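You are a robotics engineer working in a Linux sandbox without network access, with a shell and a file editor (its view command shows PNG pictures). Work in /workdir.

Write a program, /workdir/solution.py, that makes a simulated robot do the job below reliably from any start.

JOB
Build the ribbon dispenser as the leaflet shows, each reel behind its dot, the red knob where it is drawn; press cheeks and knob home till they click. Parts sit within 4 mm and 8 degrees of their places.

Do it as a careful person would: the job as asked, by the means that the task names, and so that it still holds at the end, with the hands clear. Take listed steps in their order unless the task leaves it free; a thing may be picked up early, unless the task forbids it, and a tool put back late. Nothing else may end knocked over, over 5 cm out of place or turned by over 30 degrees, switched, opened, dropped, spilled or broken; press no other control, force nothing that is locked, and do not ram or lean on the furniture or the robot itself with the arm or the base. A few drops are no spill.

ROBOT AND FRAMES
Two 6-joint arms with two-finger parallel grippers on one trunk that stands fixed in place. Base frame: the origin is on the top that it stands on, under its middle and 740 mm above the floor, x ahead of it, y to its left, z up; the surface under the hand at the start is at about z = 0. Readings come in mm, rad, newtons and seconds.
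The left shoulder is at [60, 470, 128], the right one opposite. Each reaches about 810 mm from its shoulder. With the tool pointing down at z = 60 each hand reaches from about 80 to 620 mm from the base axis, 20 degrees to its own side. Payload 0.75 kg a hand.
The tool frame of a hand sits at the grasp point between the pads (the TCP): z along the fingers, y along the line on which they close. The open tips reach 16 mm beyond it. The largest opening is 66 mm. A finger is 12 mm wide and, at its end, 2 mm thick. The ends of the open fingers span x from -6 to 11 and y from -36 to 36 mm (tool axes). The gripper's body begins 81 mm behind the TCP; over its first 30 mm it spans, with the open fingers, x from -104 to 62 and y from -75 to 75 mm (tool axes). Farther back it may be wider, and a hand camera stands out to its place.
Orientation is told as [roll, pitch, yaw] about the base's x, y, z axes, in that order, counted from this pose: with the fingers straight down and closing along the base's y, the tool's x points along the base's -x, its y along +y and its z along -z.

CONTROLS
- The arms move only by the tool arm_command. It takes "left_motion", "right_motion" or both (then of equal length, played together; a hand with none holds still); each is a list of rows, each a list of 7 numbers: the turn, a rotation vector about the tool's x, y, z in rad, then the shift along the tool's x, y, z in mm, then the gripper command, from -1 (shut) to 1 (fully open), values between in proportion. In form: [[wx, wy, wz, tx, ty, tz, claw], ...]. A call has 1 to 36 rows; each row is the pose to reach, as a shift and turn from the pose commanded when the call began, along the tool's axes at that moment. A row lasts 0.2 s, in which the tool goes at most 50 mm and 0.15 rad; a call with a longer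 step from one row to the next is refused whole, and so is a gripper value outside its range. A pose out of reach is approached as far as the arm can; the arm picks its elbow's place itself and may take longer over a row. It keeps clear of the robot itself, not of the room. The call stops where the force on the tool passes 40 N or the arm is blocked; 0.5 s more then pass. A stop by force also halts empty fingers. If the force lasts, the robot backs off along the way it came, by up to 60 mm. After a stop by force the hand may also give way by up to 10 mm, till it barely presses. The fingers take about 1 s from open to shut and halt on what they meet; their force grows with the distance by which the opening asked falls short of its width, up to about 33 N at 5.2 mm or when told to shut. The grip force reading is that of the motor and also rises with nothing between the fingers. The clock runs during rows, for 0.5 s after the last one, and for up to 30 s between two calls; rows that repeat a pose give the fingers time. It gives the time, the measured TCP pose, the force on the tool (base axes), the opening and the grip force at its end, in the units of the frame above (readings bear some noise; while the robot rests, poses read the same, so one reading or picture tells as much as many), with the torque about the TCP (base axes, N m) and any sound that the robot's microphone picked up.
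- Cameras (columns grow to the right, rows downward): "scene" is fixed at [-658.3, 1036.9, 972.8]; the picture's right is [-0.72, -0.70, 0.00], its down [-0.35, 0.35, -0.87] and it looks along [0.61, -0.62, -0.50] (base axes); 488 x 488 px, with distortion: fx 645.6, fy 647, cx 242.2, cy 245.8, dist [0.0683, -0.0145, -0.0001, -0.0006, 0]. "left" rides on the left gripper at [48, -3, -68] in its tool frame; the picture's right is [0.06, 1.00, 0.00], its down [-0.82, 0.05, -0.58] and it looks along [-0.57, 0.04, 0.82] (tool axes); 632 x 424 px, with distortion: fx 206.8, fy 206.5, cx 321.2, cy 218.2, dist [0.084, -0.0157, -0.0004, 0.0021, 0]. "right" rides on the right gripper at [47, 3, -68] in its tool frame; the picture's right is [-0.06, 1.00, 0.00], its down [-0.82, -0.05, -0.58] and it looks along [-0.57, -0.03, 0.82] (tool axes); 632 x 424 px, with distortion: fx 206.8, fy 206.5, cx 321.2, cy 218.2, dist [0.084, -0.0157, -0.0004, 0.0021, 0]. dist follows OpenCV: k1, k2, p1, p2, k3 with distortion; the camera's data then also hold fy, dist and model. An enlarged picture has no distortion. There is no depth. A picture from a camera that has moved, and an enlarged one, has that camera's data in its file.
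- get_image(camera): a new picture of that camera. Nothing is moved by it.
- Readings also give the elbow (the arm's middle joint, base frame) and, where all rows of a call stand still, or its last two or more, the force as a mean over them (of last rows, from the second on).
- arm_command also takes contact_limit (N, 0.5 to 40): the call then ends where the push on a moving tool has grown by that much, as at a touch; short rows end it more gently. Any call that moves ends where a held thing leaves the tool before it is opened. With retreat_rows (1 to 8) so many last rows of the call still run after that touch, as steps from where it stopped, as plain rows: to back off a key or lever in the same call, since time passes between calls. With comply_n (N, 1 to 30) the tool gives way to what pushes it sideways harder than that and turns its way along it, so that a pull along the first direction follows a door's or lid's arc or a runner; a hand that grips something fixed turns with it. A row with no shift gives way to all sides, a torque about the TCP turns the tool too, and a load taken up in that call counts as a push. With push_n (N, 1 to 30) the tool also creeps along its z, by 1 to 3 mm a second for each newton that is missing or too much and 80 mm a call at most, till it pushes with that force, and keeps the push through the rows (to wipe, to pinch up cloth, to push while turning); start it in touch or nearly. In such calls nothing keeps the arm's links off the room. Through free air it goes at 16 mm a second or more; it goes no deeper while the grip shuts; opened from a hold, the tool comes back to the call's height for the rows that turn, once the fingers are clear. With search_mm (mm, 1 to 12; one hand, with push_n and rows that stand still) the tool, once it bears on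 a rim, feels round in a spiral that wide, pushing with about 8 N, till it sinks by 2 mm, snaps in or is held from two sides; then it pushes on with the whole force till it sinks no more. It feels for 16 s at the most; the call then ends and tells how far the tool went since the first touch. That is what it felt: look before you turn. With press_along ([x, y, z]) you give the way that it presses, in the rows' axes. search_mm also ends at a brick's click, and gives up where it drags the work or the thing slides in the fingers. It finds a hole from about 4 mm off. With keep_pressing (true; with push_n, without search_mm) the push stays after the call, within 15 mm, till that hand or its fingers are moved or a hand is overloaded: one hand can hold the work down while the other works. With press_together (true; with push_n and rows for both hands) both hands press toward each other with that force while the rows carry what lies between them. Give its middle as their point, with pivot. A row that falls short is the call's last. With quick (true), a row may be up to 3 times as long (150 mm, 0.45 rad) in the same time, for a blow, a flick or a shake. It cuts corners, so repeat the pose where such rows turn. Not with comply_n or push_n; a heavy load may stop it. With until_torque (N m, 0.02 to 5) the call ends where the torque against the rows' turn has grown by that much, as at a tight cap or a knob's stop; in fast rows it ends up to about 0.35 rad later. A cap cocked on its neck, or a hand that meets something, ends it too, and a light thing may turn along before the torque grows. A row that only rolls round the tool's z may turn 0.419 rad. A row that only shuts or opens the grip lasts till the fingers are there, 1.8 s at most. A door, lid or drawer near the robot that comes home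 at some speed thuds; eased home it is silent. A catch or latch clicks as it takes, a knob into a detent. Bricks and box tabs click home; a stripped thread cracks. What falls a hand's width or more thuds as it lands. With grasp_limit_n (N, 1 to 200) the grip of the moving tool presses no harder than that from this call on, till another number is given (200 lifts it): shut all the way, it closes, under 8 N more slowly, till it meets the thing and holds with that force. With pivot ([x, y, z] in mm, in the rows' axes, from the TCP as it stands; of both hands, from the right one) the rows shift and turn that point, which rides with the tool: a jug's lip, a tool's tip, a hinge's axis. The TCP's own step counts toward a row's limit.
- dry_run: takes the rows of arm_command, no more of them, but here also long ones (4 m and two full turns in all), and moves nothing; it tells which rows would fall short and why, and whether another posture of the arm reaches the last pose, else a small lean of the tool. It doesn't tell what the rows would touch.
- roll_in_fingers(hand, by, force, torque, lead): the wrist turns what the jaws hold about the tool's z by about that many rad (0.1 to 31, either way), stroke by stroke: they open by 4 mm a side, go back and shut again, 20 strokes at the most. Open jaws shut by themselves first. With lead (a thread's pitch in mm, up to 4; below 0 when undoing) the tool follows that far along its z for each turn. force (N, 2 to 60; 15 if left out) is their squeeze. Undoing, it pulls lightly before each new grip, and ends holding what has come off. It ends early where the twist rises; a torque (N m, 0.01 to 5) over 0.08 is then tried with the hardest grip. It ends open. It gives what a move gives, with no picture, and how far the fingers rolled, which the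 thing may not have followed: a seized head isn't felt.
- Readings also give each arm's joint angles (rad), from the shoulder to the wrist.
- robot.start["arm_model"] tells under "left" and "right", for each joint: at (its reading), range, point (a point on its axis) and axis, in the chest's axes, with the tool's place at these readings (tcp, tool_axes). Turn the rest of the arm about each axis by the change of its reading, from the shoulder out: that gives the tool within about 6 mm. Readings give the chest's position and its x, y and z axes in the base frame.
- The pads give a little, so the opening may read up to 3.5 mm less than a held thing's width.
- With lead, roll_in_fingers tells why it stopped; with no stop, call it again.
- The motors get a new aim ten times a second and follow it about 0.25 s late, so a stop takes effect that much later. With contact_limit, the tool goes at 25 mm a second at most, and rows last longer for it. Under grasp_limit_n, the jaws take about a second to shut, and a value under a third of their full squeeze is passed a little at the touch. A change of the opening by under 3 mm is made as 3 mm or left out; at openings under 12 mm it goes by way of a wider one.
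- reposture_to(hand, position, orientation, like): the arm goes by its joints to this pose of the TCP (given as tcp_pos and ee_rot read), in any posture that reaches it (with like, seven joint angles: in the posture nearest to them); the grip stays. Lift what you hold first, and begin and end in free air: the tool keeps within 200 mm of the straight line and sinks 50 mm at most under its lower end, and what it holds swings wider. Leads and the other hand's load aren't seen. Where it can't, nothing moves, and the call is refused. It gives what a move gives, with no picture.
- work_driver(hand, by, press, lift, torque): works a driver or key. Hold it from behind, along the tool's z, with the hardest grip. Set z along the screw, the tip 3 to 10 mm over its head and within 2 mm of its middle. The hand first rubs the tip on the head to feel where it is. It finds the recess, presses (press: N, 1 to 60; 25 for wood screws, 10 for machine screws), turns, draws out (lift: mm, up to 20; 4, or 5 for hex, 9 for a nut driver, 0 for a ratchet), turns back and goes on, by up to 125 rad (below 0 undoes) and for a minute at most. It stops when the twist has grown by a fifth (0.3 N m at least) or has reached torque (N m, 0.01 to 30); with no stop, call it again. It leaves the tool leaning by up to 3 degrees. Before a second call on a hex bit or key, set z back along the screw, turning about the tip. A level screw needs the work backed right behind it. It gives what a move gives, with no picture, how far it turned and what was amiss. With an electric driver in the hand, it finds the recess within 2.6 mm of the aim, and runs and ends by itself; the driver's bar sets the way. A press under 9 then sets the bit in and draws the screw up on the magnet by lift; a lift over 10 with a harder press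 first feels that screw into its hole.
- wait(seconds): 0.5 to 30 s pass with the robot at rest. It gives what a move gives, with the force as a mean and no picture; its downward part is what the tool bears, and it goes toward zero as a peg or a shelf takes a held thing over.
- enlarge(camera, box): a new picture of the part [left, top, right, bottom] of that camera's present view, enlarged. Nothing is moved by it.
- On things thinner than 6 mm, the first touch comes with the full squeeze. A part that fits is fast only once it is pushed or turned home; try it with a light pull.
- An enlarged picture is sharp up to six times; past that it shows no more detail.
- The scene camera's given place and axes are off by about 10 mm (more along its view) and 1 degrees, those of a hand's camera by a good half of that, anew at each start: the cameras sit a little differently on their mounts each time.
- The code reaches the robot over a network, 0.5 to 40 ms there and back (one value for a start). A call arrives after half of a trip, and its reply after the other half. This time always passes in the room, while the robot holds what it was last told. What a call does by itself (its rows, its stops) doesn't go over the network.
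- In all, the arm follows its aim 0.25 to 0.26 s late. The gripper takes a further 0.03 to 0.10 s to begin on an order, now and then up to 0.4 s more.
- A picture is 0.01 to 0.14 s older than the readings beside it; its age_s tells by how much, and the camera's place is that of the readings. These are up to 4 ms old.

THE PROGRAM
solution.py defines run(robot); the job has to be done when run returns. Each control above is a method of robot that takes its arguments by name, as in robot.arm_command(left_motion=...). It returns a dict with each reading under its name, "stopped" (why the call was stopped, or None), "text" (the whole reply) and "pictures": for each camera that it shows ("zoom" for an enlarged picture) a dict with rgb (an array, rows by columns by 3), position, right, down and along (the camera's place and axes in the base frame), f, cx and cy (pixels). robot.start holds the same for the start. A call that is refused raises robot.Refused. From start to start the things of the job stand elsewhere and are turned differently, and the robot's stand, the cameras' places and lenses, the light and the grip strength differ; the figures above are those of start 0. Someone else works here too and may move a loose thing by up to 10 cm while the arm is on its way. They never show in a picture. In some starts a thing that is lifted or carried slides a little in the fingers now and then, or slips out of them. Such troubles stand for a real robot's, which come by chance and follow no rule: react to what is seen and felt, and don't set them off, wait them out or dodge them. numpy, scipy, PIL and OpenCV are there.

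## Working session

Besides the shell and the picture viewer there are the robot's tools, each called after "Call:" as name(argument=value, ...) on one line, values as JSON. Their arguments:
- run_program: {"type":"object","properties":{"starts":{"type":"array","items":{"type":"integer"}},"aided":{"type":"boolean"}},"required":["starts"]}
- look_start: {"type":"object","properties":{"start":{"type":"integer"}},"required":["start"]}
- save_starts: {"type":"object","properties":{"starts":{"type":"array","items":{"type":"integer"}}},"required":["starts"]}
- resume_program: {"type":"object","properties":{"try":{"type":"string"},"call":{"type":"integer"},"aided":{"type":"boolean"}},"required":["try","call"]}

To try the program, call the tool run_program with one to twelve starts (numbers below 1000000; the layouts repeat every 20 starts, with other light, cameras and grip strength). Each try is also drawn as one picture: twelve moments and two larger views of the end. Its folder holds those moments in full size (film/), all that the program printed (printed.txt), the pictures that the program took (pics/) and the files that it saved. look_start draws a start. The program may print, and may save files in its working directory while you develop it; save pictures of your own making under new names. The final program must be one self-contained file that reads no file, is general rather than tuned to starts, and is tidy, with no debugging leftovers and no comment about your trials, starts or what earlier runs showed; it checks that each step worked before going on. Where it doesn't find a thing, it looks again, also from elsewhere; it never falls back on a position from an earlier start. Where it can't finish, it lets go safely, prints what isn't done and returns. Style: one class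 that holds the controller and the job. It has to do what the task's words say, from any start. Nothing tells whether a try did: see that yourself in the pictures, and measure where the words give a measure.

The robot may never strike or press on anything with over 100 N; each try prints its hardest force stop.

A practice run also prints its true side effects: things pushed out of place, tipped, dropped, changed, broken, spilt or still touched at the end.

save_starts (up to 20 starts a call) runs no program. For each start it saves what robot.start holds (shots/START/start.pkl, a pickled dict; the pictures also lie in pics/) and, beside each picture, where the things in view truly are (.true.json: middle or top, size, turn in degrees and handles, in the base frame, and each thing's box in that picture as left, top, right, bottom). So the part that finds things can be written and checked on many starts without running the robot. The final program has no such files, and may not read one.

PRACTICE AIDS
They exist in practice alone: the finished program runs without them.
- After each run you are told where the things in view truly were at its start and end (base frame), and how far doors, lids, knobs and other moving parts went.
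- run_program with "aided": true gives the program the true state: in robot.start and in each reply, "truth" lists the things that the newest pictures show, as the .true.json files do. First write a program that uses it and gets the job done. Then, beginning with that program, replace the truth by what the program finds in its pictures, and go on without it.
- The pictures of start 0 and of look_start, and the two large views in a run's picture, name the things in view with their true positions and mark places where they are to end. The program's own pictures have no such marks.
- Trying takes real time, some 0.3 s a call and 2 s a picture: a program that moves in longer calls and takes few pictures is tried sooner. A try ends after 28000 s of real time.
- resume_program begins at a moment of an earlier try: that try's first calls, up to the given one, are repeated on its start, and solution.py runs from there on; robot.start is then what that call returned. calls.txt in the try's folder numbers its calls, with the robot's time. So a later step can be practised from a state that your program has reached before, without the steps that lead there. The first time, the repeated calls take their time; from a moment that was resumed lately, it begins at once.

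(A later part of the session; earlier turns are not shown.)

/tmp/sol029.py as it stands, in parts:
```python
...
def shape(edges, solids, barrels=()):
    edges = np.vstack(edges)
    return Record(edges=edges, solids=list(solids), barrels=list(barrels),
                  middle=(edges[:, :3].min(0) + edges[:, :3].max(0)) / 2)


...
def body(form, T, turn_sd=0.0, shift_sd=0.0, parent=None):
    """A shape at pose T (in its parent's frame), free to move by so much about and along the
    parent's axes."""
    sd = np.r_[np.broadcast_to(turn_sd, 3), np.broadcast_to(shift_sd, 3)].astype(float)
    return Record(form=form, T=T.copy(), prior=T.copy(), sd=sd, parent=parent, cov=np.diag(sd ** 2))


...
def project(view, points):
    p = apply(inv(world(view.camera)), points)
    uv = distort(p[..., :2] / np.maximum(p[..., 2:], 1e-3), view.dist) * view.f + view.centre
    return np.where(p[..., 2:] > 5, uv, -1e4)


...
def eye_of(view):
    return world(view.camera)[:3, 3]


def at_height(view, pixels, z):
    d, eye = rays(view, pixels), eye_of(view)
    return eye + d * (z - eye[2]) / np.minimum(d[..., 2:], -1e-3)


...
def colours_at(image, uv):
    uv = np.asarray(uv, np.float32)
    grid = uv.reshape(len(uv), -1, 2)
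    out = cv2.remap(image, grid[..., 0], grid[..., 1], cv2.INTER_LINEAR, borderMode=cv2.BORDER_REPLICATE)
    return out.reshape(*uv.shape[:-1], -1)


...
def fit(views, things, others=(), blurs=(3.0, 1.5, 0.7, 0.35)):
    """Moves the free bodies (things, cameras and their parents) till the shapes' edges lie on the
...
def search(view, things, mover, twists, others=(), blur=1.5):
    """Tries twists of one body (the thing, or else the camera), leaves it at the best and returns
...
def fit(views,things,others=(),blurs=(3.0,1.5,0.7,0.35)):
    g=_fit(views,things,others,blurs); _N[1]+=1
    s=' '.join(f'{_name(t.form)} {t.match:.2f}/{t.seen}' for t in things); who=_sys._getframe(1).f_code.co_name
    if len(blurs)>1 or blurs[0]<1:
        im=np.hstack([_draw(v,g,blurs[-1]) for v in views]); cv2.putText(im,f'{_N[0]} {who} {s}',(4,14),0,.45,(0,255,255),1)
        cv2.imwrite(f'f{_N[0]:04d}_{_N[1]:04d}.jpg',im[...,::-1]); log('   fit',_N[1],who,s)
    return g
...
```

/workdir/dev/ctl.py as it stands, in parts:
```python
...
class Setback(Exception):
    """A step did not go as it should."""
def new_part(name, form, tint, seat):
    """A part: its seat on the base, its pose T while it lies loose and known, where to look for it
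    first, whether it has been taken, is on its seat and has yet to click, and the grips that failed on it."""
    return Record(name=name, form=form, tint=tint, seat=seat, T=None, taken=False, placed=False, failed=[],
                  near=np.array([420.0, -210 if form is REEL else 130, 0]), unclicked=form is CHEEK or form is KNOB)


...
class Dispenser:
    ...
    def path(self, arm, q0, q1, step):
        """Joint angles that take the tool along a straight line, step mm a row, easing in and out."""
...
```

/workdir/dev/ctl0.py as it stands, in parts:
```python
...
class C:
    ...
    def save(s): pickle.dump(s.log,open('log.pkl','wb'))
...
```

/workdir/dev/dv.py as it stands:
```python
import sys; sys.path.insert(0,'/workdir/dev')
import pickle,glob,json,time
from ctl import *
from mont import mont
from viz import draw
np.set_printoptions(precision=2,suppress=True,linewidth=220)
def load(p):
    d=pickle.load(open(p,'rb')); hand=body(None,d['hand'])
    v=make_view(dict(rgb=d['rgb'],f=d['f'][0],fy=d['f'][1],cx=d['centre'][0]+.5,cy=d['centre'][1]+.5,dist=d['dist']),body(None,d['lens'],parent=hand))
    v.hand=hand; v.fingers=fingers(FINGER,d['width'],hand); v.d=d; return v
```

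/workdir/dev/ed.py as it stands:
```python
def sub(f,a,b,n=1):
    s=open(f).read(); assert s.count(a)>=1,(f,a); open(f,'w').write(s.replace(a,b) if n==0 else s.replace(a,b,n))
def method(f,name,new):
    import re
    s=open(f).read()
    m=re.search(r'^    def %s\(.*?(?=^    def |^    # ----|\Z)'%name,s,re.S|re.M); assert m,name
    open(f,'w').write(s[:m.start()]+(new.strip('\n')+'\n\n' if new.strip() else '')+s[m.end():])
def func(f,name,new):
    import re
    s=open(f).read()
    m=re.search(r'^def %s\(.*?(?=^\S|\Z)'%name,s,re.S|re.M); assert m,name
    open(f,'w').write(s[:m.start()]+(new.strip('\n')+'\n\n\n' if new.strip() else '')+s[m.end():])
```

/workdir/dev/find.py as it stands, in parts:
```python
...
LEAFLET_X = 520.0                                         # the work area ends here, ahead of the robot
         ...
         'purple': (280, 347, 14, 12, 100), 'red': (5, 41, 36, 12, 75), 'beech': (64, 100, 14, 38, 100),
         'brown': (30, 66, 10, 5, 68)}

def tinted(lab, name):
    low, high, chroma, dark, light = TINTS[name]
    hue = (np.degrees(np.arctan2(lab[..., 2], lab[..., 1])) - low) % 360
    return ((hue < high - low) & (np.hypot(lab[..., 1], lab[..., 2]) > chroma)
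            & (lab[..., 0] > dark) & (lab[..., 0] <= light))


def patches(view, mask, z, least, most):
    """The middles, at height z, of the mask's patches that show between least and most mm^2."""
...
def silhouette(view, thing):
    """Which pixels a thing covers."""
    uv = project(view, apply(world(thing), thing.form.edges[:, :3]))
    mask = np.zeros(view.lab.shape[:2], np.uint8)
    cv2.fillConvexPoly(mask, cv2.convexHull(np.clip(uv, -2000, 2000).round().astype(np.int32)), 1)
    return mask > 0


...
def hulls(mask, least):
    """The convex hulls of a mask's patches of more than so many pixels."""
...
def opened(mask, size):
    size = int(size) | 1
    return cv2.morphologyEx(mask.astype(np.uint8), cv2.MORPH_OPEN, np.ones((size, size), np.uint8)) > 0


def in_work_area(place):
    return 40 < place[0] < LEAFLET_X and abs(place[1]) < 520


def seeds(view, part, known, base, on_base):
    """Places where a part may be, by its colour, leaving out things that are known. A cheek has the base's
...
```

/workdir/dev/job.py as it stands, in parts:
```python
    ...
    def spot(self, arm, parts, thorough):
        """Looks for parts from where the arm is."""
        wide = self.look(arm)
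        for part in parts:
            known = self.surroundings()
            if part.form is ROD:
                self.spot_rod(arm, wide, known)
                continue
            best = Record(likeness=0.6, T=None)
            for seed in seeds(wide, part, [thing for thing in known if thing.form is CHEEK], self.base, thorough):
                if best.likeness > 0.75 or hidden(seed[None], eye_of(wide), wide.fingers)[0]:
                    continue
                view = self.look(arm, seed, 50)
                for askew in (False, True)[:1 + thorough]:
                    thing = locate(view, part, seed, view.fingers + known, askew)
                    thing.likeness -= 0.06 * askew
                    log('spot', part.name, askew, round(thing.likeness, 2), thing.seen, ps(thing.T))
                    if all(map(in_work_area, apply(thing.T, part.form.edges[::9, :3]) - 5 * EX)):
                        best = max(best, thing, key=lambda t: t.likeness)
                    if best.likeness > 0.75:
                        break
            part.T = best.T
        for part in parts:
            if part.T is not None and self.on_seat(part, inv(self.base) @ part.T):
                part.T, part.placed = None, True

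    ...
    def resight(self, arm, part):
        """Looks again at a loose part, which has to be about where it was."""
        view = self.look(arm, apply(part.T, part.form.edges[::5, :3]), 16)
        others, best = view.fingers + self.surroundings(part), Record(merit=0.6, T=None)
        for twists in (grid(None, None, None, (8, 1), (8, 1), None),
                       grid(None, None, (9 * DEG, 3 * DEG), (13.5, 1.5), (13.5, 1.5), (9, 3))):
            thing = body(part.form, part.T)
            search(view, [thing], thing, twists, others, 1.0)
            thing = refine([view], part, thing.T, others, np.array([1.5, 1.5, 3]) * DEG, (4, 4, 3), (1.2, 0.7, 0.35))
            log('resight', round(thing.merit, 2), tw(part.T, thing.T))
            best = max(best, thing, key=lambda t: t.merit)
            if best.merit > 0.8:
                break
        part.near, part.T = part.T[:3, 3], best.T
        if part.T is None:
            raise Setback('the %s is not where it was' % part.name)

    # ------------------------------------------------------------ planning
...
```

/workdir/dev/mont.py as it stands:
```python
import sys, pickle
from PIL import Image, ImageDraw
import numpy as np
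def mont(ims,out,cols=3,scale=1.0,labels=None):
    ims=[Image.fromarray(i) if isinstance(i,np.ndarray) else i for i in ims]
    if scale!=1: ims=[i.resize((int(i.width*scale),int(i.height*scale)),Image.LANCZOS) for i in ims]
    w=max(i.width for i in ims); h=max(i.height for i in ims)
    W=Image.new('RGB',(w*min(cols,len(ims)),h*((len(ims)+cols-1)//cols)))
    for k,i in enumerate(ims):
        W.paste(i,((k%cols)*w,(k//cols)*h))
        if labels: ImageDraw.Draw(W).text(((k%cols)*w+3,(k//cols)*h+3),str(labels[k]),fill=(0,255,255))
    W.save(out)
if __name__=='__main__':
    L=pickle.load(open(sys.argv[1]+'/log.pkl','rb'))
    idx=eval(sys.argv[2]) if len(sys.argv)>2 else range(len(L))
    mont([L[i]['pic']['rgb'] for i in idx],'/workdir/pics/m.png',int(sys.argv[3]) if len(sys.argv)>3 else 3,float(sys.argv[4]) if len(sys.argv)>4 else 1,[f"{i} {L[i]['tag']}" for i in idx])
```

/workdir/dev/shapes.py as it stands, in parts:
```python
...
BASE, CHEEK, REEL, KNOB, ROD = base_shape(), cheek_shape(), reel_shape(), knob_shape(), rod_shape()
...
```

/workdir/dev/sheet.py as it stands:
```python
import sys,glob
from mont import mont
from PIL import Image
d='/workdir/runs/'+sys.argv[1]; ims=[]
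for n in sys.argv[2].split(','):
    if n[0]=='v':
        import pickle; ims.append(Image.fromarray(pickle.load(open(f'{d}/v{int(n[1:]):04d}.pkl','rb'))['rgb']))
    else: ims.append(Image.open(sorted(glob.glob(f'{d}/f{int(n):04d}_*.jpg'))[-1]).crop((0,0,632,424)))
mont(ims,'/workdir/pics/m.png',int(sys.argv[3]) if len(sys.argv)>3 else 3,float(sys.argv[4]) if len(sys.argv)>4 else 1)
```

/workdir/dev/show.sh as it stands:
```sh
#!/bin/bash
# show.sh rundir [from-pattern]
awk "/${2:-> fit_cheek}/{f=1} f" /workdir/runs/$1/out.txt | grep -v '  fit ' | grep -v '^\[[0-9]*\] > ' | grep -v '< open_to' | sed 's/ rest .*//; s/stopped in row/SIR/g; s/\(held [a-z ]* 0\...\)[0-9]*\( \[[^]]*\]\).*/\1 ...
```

View /workdir/runs/039_start88/film.png

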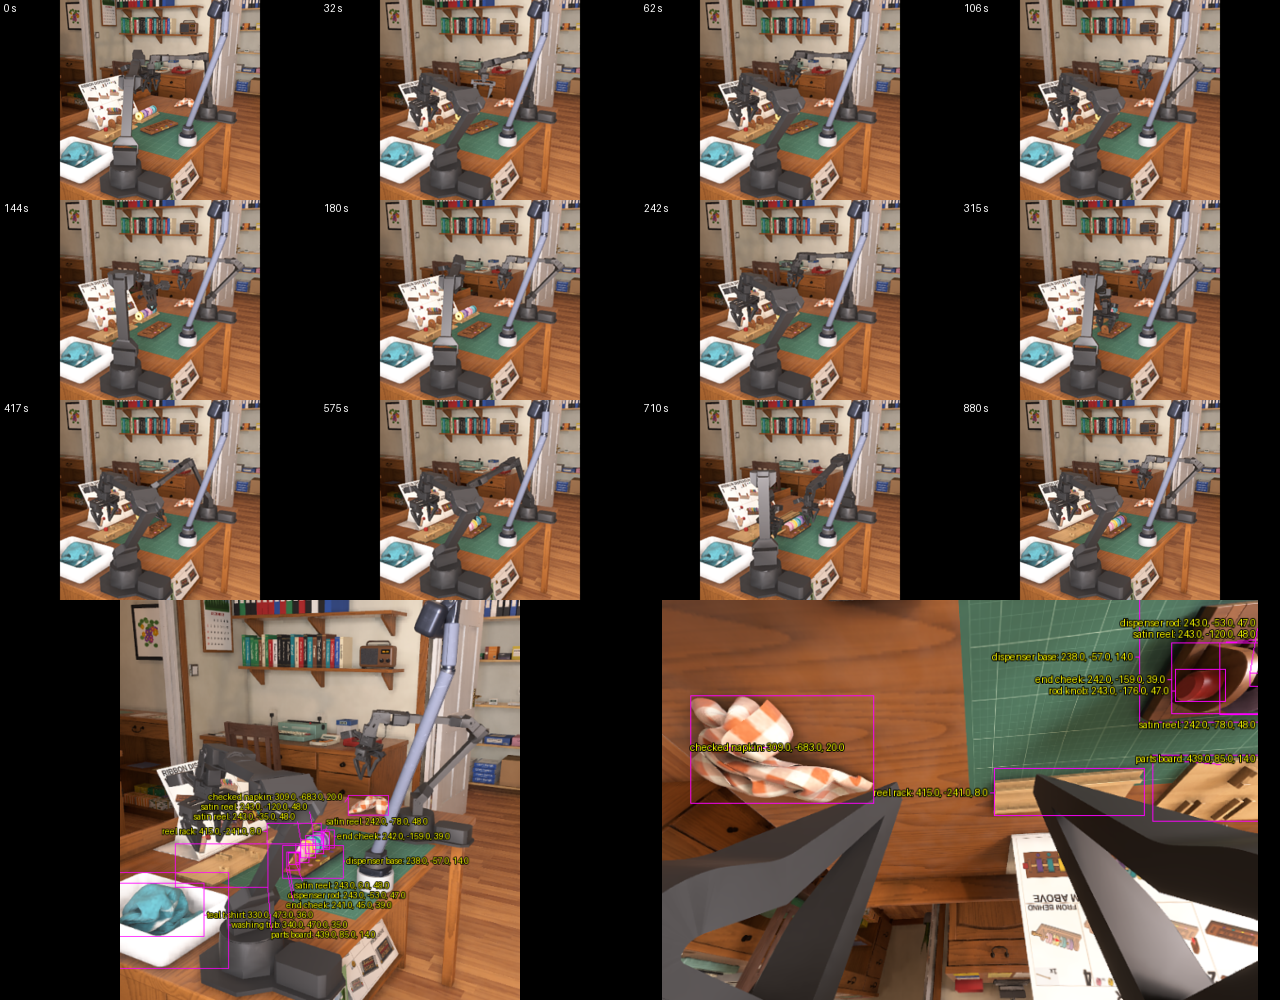

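```bash
cd /workdir/dev && ./show.sh 039_start88 'STATE \[.pink cheek' 150 | grep 'spot\|plan\|STATE' | awk -F'[][]' '$2<95' | tail -32
```

```text
[0] STATE ['pink cheek']
[23] spot pink reel False 0.91 164 (424.0,-265.6,35.0) z[-0.01 1. 0. ] yaw 85.1
[24] spot yellow reel False 0.96 164 (423.0,-153.4,35.4) z[-0.01 1. -0. ] yaw -54.8
[25] spot teal reel False 0.88 162 (423.9,-321.2,36.5) z[-0.01 1. 0. ] yaw 151.8
[26] spot purple reel False 0.96 116 (423.0,-209.4,36.5) z[-0.01 1. 0. ] yaw 91.2
[69] spot pink cheek False 0.21 163 (372.1,102.4,4.2) z[ 1. -0.02 0.07] yaw 3.2
[70] spot pink cheek False 0.2 164 (380.8,417.9,14.3) z[-0.02 -1. -0.05] yaw 61.8
[71] spot pink cheek False 0.37 48 (436.9,-151.8,5.4) z[ 0.24 -0.97 -0.01] yaw 159.9
[72] spot pink cheek False 0.3 164 (372.0,162.0,11.7) z[ 1. -0.03 0.01] yaw -16.3
[73] spot pink cheek False 0.16 174 (358.2,333.3,6.7) z[ 0.99 -0.06 0.08] yaw 1.1
[74] spot purple cheek False 0.21 163 (372.0,99.9,5.1) z[ 1. -0.02 0.07] yaw -7.1
[75] spot purple cheek False 0.2 164 (374.0,368.3,4.2) z[-0.01 1. -0.02] yaw -120.0
[76] spot purple cheek False 0.33 71 (433.6,-139.9,13.5) z[ 0.18 -0.98 0.03] yaw -97.4
[77] spot purple cheek False 0.28 163 (371.5,160.4,13.0) z[ 1. -0.02 0.07] yaw -2.4
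[78] spot purple cheek False 0.16 154 (419.2,334.1,5.9) z[-1. -0. 0.] yaw -90.7
[81] spot pink cheek False 0.71 61 (424.1,-271.2,4.5) z[-0.02 1. 0.04] yaw 47.0
[82] spot pink cheek False 0.27 156 (396.5,157.9,13.7) z[-0.02 -1. -0.01] yaw 31.3
[83] spot pink cheek False 0.41 100 (451.1,-120.7,11.6) z[-0.02 -1. 0.03] yaw -135.5
[84] spot pink cheek False 0.31 152 (395.7,-38.1,3.9) z[ 0.01 1. -0.03] yaw -30.5
[85] spot pink cheek False 0.17 153 (417.2,324.3,13.1) z[-1. 0.06 -0.05] yaw -19.9
[86] spot purple cheek False 0.26 156 (396.4,158.0,14.2) z[-0.02 -1. -0.01] yaw 26.0
[87] spot purple cheek False 0.41 101 (451.3,-120.5,11.6) z[-0.03 -1. 0.03] yaw -137.6
[88] spot purple cheek False 0.31 164 (370.1,-11.7,6.2) z[ 1. -0.03 0.01] yaw -71.2
[89] spot purple cheek False 0.19 154 (417.8,324.3,12.8) z[-1. 0.01 -0.01] yaw -42.4
[90] spot purple cheek False 0.12 135 (333.8,284.3,7.8) z[ 0.01 -0.01 1. ] yaw 10.6
[90] plan pink cheek True 5.2 right 50 (422.7,-229.1,17.5) z[ 0.04 -0.54 -0.84] yaw -90.3 (243.9,34.6,50.4) z[-0.01 0.82 -0.57] yaw -89.7
```

```bash
cd /workdir/dev && python3 - <<'E'
import pickle,glob
for p in sorted(glob.glob('/workdir/runs/039_start88/v0*.pkl')):
    n=int(p[-8:-4])
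    if 66<n<113:
        d=pickle.load(open(p,'rb'))
        if d['dist'].any(): print(n,d['who'],d['arm'],d['hand'][:3,3].round())
E
python3 sheet.py 039_start88 v68,v80,81,v108 2 1
```

```text
68 spot left [366. 135. 246.]
80 spot left [337.  43. 247.]
108 spot right [ 361. -227.  236.]
```

View /workdir/pics/m.png

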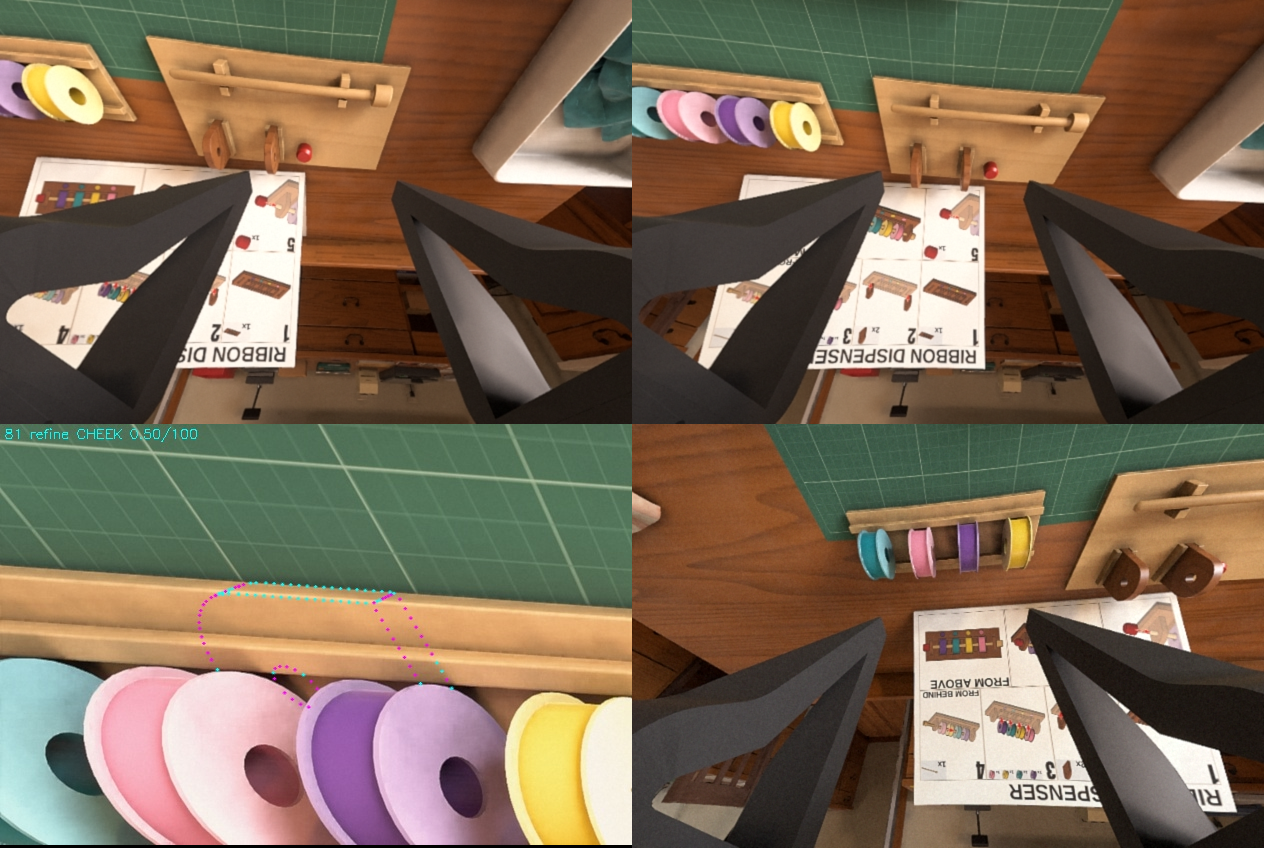

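```bash
cd /workdir/dev && ls ../shots | paste -sd' '; cat > t42.py <<'E'
from dv import *
import re,os
def cheeks_of(layout):
    out=[]
    for f in glob.glob(f'/workdir/shots/{layout}/**/*.true.json',recursive=True):
        d=json.load(open(f)); d=d if isinstance(d,list) else d.get('things',d)
        for t in d:
            if 'cheek' in t['name']:
                p=np.array(t['middle'])
                if all(np.linalg.norm(p-q)>10 for q in out): out.append(p)
    return out
def cases():
    if os.path.exists('cheekcases.pk'): return pickle.load(open('cheekcases.pk','rb'))
    C=[]
    for d in sorted(glob.glob('/workdir/runs/0[23]*_start*')):
        if not os.path.exists(d+'/out.txt'): continue
        txt=open(d+'/out.txt').read()
        if not txt.startswith('[0]'): continue
        m=re.search(r'\[(\d+)\] > spot[^\n]*\n(?:[^\n]*  fit[^\n]*\n)*\[\d+\] spot pink cheek',txt)
        if not m: continue
        p=f'{d}/v{int(m[1])+1:04d}.pkl'
        if os.path.exists(p): C.append((p,cheeks_of(int(d.split('start')[1])%20)))
    pickle.dump(C,open('cheekcases.pk','wb')); return C
if __name__=='__main__':
  part=new_part('c',CHEEK,'brown',np.eye(4)); R=[]
  for p,ch in cases():
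    v=load(p); S=seeds(v,part,[],v.d['base'],False)
    rank=[next((i for i,s in enumerate(S) if np.linalg.norm((s-c)[:2])<24),9) for c in ch]
    pts=project(v,np.array([c*[1,1,0]+[-45,40,8] for c in ch[:1]]+[c+[0,0,24] for c in ch[:1]]))
    lab=colours_at(cv2.blur(v.lab,(3,3)),pts); hue=np.degrees(np.arctan2(lab[:,2],lab[:,1]))
    R.append(min(rank))
    if min(rank)>1 or max(rank)>4: print(p[14:],rank,'board L/hue',lab[0,0].round(),hue[0].round())
  print(len(R),np.bincount(R))
E
python3 t42.py
```

```text
0 1 10 11 12 13 14 15 16 17 18 19 2 3 4 5 6 7 8 9Traceback (most recent call last):
  File "/workdir/dev/t42.py", line 26, in <module>
    for p,ch in cases():
                ~~~~~^^
  File "/workdir/dev/t42.py", line 22, in cases
    if os.path.exists(p): C.append((p,cheeks_of(int(d.split('start')[1])%20)))
                                      ~~~~~~~~~^^^^^^^^^^^^^^^^^^^^^^^^^^^^^
  File "/workdir/dev/t42.py", line 9, in cheeks_of
    p=np.array(t['middle'])
               ~^^^^^^^^^^
KeyError: 'middle'
```

```bash
cd /workdir/dev && f=$(find ../shots/8 -name '*.true.json' | head -1); python3 -c "
import json,sys
d=json.load(open('$f')); d=d if isinstance(d,list) else d.get('things',d)
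print([t for t in d if 'cheek' in t['name']][:1])"
```

```text
[{'name': 'end cheek', 'centre': [472.0, 65.0, 39.0], 'size': [10.0, 50.0, 62.0], 'yaw': -91.0, 'tilt': 0, 'foot_top_z': [8.0, 70.0], 'box': [298, 210, 322, 239]}]
```

```bash
cd /workdir/dev && sed -i "s/t\['middle'\]/t['centre']/" t42.py && python3 t42.py
```

```text
024_start50/v0070.pkl [9, 3] board L/hue 100.0 111.0
024_start51/v0066.pkl [3, 2] board L/hue 78.0 79.0
024_start59/v0077.pkl [0, 9] board L/hue 94.0 104.0
038_start73/v0071.pkl [9, 0] board L/hue 99.0 110.0
039_start85/v0071.pkl [3, 2] board L/hue 90.0 86.0
039_start88/v0068.pkl [9, 9] board L/hue 61.0 66.0
50 [38  8  2  1  0  0  0  0  0  1]
```

```bash
cd /workdir/dev && cat > t43.py <<'E'
from t42 import *
def seeds2(view,base,var):
    light, per_mm = view.lab[..., 0], view.f[0] / eye_of(view)[2]
    coarse = np.stack(np.meshgrid(*[np.arange(4, n, 8) for n in view.size]), -1)
    near = cv2.resize(at_height(view, coarse, 0)[..., 0].clip(-1e3, 1e3), view.lab.shape[1::-1]) < LEAFLET_X
    hue=np.degrees(np.arctan2(view.lab[..., 2], view.lab[..., 1])); chroma=np.hypot(view.lab[..., 1], view.lab[..., 2])
    free=~silhouette(view,body(BASE,base))
    warm=(hue>30)&(hue<120)&(chroma>10)&near&free
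    tone=np.clip(light+hue,0,255).astype(np.uint8)
    cut=cv2.threshold(tone[warm][None],0,1,cv2.THRESH_OTSU)[0]
    pale=warm&(tone>cut)
    g=hulls(opened(pale,5*per_mm),(70*per_mm)**2)
    mask=tinted(view.lab,'brown')&free; wood=tinted(view.lab,'beech')&near
    grounds = [hulls(opened(m, 5 * per_mm), (70 * per_mm) ** 2) for m in (wood, near & (view.lab[..., 1] < -6))]
    old=[mask & ground for ground in grounds] + [mask & (light < np.median(light[mask]) - 8)]
    new=warm&~pale&g
    masks={0:[new]+old[1:],1:[new]+old,2:[old[0]&~pale,new]+old[1:],3:[new&mask]+old[1:],4:[new&mask]+old}[var]
    places=[]
    for mask in masks:
        for place in patches(view, opened(mask, 4 * per_mm), CHEEK.middle[2]+6, 150, 6000):
            if in_work_area(place) and all(np.linalg.norm(place - other) > 20 for other in places): places.append(place)
    return places[:5]
V=[(p,ch,load(p)) for p,ch in cases()]
for var in range(5):
    R=[]
    for p,ch,v in V:
        S=seeds2(v,v.d['base'],var)
        R.append(sorted(next((i for i,s in enumerate(S) if np.linalg.norm((s-c)[:2])<24),9) for c in ch))
    R=np.array(R); print(var,np.bincount(R[:,0]),np.bincount(R[:,1]),[V[i][0][14:25] for i in np.where(R[:,1]==9)[0]])
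E
python3 t43.py
```

```text
0 [21 24  5] [ 0 12 28  8  0  0  0  0  0  2] ['024_start53', '038_start73']
1 [21 24  5] [ 0 12 28  8  0  0  0  0  0  2] ['024_start53', '038_start73']
2 [40  8  1  1] [ 0 27 16  4  1  0  0  0  0  2] ['024_start50', '038_start73']
3 [47  3] [ 0 38 11  0  0  0  0  0  0  1] ['038_start73']
4 [47  3] [ 0 38 11  0  0  0  0  0  0  1] ['038_start73']
```

```bash
cd /workdir/dev && python3 - <<'E'
from ed import *
sub('find.py','''def in_work_area(place):''','''def pale_wood(view, where):
    """The paler and yellower of the two kinds of wood in a part of the picture, whatever its colour cast."""
    warm = tinted(view.lab, 'wood') & where
    tone = view.lab[..., 0] + np.degrees(np.arctan2(view.lab[..., 2], view.lab[..., 1]))
    cut = cv2.threshold(np.r_[tone[warm], 100].astype(np.uint8)[None], 0, 1, cv2.THRESH_OTSU)[0]
    return warm & (tone > cut)


def in_work_area(place):''')
sub('find.py',"'brown': (30, 66, 10, 5, 68)}","'brown': (30, 66, 10, 5, 68), 'wood': (30, 120, 10, 0, 100)}")
sub('find.py',"""        grounds = [hulls(opened(m, 5 * per_mm), (70 * per_mm) ** 2) for m in (wood, near & (view.lab[..., 1] < -6))]
        masks = [mask & ground for ground in grounds] + [mask & (light < np.median(light[mask]) - 8)]
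""","""        grounds = pale_wood(view, near & ~silhouette(view, body(BASE, base))), near & (view.lab[..., 1] < -6)
        masks = [mask & ~ground & hulls(opened(ground, 5 * per_mm), (70 * per_mm) ** 2) for ground in grounds]
        masks.append(mask & (light < np.median(light[mask]) - 8))
""")
E
python3 t42.py; cat > t44.py <<'E'
from t42 import *
rows=[]
for d in sorted(glob.glob('/workdir/runs/0[23]*_start*')):
    if not os.path.exists(d+'/out.txt'): continue
    ch=cheeks_of(int(d.split('start')[1])%20)
    for m in re.finditer(r'\[(\d+)\] spot (\w+) cheek (\w+) ([\d.]+) (\d+) \(([^)]*)\) z\[([^\]]*)\] yaw (\S+)',open(d+'/out.txt').read()):
        if float(m[4])>0.55:
            p=np.array(eval(m[6])); rows.append((min(np.linalg.norm((p-c)[:2]) for c in ch)<22,float(m[4]),int(m[5]),d[14:],m[1],m[3],p,m[7]))
T=np.array([r[1:3] for r in rows if r[0]]); print(len(T),'true; likeness pct',np.percentile(T[:,0],[0,2,10,50]),'seen',np.percentile(T[:,1],[0,2,10,50]))
for r in rows:
    if not r[0]: print(*r[1:])
import collections
for name in('rod','knob','pink reel','yellow reel'):
    c=collections.Counter()
    for d in sorted(glob.glob('/workdir/runs/0[23]*_start*')):
        if os.path.exists(d+'/out.txt'):
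            t=open(d+'/out.txt').read()
            if t.startswith('[0]'): c[len(re.findall(r'\] spot '+name,t))]+=1
    print(name,sorted(c.items()))
E
python3 t44.py
```

```text
038_start73/v0071.pkl [9, 0] board L/hue 99.0 110.0
50 [47  3]
41 true; likeness pct [0.79 0.81 0.83 0.95] seen [109.  110.6 117.  136. ]
0.67 59 032_start66 138 True [ 263.8 -195.5   21.7]  0.12  0.92 -0.38
0.57 97 032_start66 139 False [ 223.5 -157.9    0.3] -0.04  0.01  1.  
0.91 133 032_start66 139 True [ 241.1 -191.7   23.2] -0.    0.95  0.32
0.59 145 034_start63 605 True [258.  481.3  20.3] -0.99  0.06 -0.08
0.58 166 034_start63 607 True [380.9 293.2  30.7]  0.34  0.85 -0.4 
0.6 145 034_start63 609 True [258.  481.1  20.5] -0.99  0.07 -0.08
0.91 130 034_start63 616 False [ 242.5 -104.9    8.8] 0.   0.02 1.  
0.73 77 034_start63 617 False [202.2 -64.1  13.1] -0.01  1.   -0.  
0.68 121 034_start63 617 True [180.3  21.5  20.3]  0.   -0.05  1.  
0.59 158 034_start63 619 True [ 325.1 -531.5    6. ] -0.4   0.86  0.31
0.63 90 034_start63 620 False [ 117.6 -321.6    4.2] -1.    0.06 -0.  
0.61 102 034_start63 621 True [378.4 308.2  35.9]  0.31  0.87 -0.38
0.59 104 034_start63 628 True [261.4 -95.2  18.8] -0.02  1.    0.06
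0.63 45 034_start63 629 True [285.4 -27.   25.3] -0.94  0.06 -0.32
0.87 116 034_start63 630 False [ 244.9 -108.2    5.5] 0.01 0.02 1.  
0.86 121 034_start63 631 False [ 244.4 -106.2    7.3] -0.    0.03  1.  
0.59 163 034_start63 694 True [239.3 -91.4  41.2]  0.02  0.99 -0.12
0.66 70 034_start63 695 True [286.7  -7.5  23. ] -0.96  0.01 -0.29
0.59 117 034_start63 696 False [241.9   2.2   6.2] -0.05  0.    1.  
0.63 101 034_start63 696 True [229.6   7.9   3.8]  0.2  -0.68  0.71
0.63 83 034_start63 710 True [265.2 -63.5  16.9]  0.05 -1.   -0.06
0.68 42 034_start63 718 True [ 240.9 -107.1   21.8]  0.    0.95 -0.3 
0.57 45 034_start63 719 True [264.3 -57.4  26. ] -0.88  0.04 -0.47
0.61 60 034_start63 720 True [ 270.3 -123.3    6.8] -0.88  0.32  0.35
0.56 118 034_start63 721 False [241.4  -7.9   4.8] -0.06  0.06  1.  
0.77 73 034_start63 721 True [286.1 -18.9  23. ] -0.95  0.01 -0.32
0.71 61 039_start88 81 False [ 424.1 -271.2    4.5] -0.02  1.    0.04
0.6 173 039_start88 109 False [ 423.8 -199.5   15.3] -0.08  0.99  0.06
0.69 154 039_start88 109 True [ 422.9 -199.9   14.4] -0.04  1.    0.06
0.66 121 039_start88 110 True [ 423.7 -224.8   14.3] -0.02 -1.    0.08
rod [(0, 12), (1, 32), (2, 1), (3, 9), (6, 2), (8, 1), (10, 1), (19, 1), (28, 1)]
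knob [(0, 12), (1, 41), (2, 5), (5, 1), (6, 1)]
pink reel [(0, 10), (1, 38), (2, 12)]
yellow reel [(0, 10), (1, 38), (2, 12)]
```

```bash
cd /workdir/dev && python3 - <<'E'
from ed import *
sub('job.py',"best = Record(likeness=0.6, T=None)","best = Record(likeness=part.bar, T=None)")
sub('job.py',"                    thing.likeness -= 0.06 * askew\n","                    thing.likeness -= 0.06 * askew + 0.003 * max(0, 110 - thing.seen) * (part.form is CHEEK)\n")
sub('job.py',"""        if part.T is None:
            raise Setback('the %s is not to be seen lying loose' % part.name)""","""        if part.T is None:
            part.bar = 0.6
            raise Setback('the %s is not to be seen lying loose' % part.name)""")
sub('ctl.py','''    """A part: its seat on the base, its pose T while it lies loose and known, where to look for it
    first, whether it has been taken, is on its seat and has yet to click, and the grips that failed on it."""''','''    """A part: its seat on the base, its pose T while it lies loose and known, where to look for it first,
    the bar that its likeness has to pass, whether it has been taken, is on its seat and has yet to click,
    and the grips that failed on it."""''')
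sub('ctl.py',"unclicked=form is CHEEK or form is KNOB)","bar=0.72 if form is CHEEK else 0.6,\n                  unclicked=form is CHEEK or form is KNOB)")
E
cd ../runs; for d in 0[23]*_start*; do n=$(grep -c '\] spot rod' $d/out.txt 2>/dev/null); [ "${n:-0}" -gt 3 ] && echo "$d $n: $(grep '\] spot rod' $d/out.txt | awk '{print $1 $4}' | head -12 | paste -sd' ')"; done; grep '\] spot rod' 039_start88/out.txt;  for d in 03[89]_start*; do grep '\] spot knob' $d/out.txt | awk '{printf "%s ",$5}'; echo -n '| '; done
```

```text
023_start45 19: [330]0.66 [331]0.7 [332]0.69 [357]0.66 [358]0.62 [359]0.69 [360]0.0 [386]0.81 [387]0.81 [388]0.78 [389]0.14 [407]0.39
024_start50 28: [258]0.12 [259]0.13 [260]0.11 [262]0.31 [263]0.31 [264]0.34 [266]0.07 [267]0.01 [268]0.06 [272]0.21 [273]0.12 [274]0.15
029_start65 10: [272]0.25 [273]0.24 [274]0.24 [276]0.34 [277]0.33 [278]0.34 [280]0.09 [281]0.0 [282]0.0 [286]0.87
034_start63 9: [318]0.76 [319]0.76 [320]0.28 [322]0.34 [323]0.34 [324]0.35 [326]0.0 [327]0.0 [328]0.0
037_start63 10: [318]0.25 [319]0.25 [320]0.37 [322]0.32 [323]0.28 [324]0.31 [326]0.05 [327]0.0 [328]0.0 [332]0.82
039_start83 8: [274]0.25 [275]0.21 [276]0.19 [278]0.34 [279]0.33 [280]0.36 [284]0.69 [285]0.84
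039_start86 6: [268]0.8 [269]0.8 [270]0.79 [272]0.14 [273]0.11 [274]0.01
039_start87 6: [290]0.78 [291]0.77 [292]0.69 [294]0.0 [295]0.13 [296]0.13
[357] spot rod 0.91 (399.5,193.4,22.5) z[-0.02 -1.   -0.01] yaw 88.2
0.95 | 0.93 | 0.94 | 0.95 | 0.95 | 0.94 | 0.95 | 0.95 | 0.94 | 0.95 | 0.93 | 0.95 | 0.95 | 0.95 | 0.94 | 0.87 | 0.95 | 0.95 | 0.94 | 0.95 | 
```

```bash
cd /workdir/dev && python3 sheet.py 024_start50 v256,257,258 3 0.7 && cp ../pics/m.png ../pics/m1.png && python3 sheet.py 029_start65 v270,271,272 3 0.7 && cp ../pics/m.png ../pics/m2.png && python3 sheet.py 039_start83 v272,273,274 3 0.7 && python3 -c "
from PIL import Image
I=[Image.open('/workdir/pics/%s.png'%n) for n in('m1','m2','m')]
o=Image.new('RGB',(I[0].width,sum(i.height for i in I)))
for k,i in enumerate(I): o.paste(i,(0,k*i.height))
o.save('/workdir/pics/m.png')"; grep -h '\] spot rod' ../runs/024_start50/out.txt | sed -n '1,3p;28p'; grep -h '\] spot rod' ../runs/029_start65/out.txt | sed -n '1,3p;10p';  grep -h '\] spot rod' ../runs/039_start83/out.txt | sed -n '1,3p;7,8p'
```

```text
[258] spot rod 0.12 (465.0,162.3,27.5) z[-0.99 -0.15  0.02] yaw -171.4
[259] spot rod 0.13 (468.1,162.8,22.9) z[-0.99 -0.15  0.01] yaw -170.8
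[260] spot rod 0.11 (472.2,163.4,16.8) z[-0.99 -0.15  0.  ] yaw -170.7
[301] spot rod 0.91 (380.7,143.6,28.0) z[-0.   -1.   -0.01] yaw 89.8
[272] spot rod 0.25 (377.7,63.9,16.9) z[ 0.01  1.   -0.01] yaw -90.6
[273] spot rod 0.24 (375.6,66.9,26.6) z[ 0.01  1.   -0.  ] yaw -49.2
[274] spot rod 0.24 (379.8,61.4,7.9) z[ 0.01  1.   -0.01] yaw -90.7
[286] spot rod 0.87 (386.9,294.4,27.0) z[ 0.01 -1.   -0.03] yaw 90.8
[274] spot rod 0.25 (374.1,65.5,15.9) z[ 0.01  1.   -0.01] yaw -89.1
[275] spot rod 0.21 (376.1,66.9,6.4) z[ 0.01  1.   -0.02] yaw -90.0
[276] spot rod 0.19 (371.4,68.2,26.2) z[0.01 1.   0.01] yaw 90.1
[284] spot rod 0.69 (384.5,304.3,19.9) z[ 0.   -1.   -0.06] yaw 89.8
[285] spot rod 0.84 (383.1,300.5,23.7) z[ 0.01 -1.   -0.04] yaw 89.3
```

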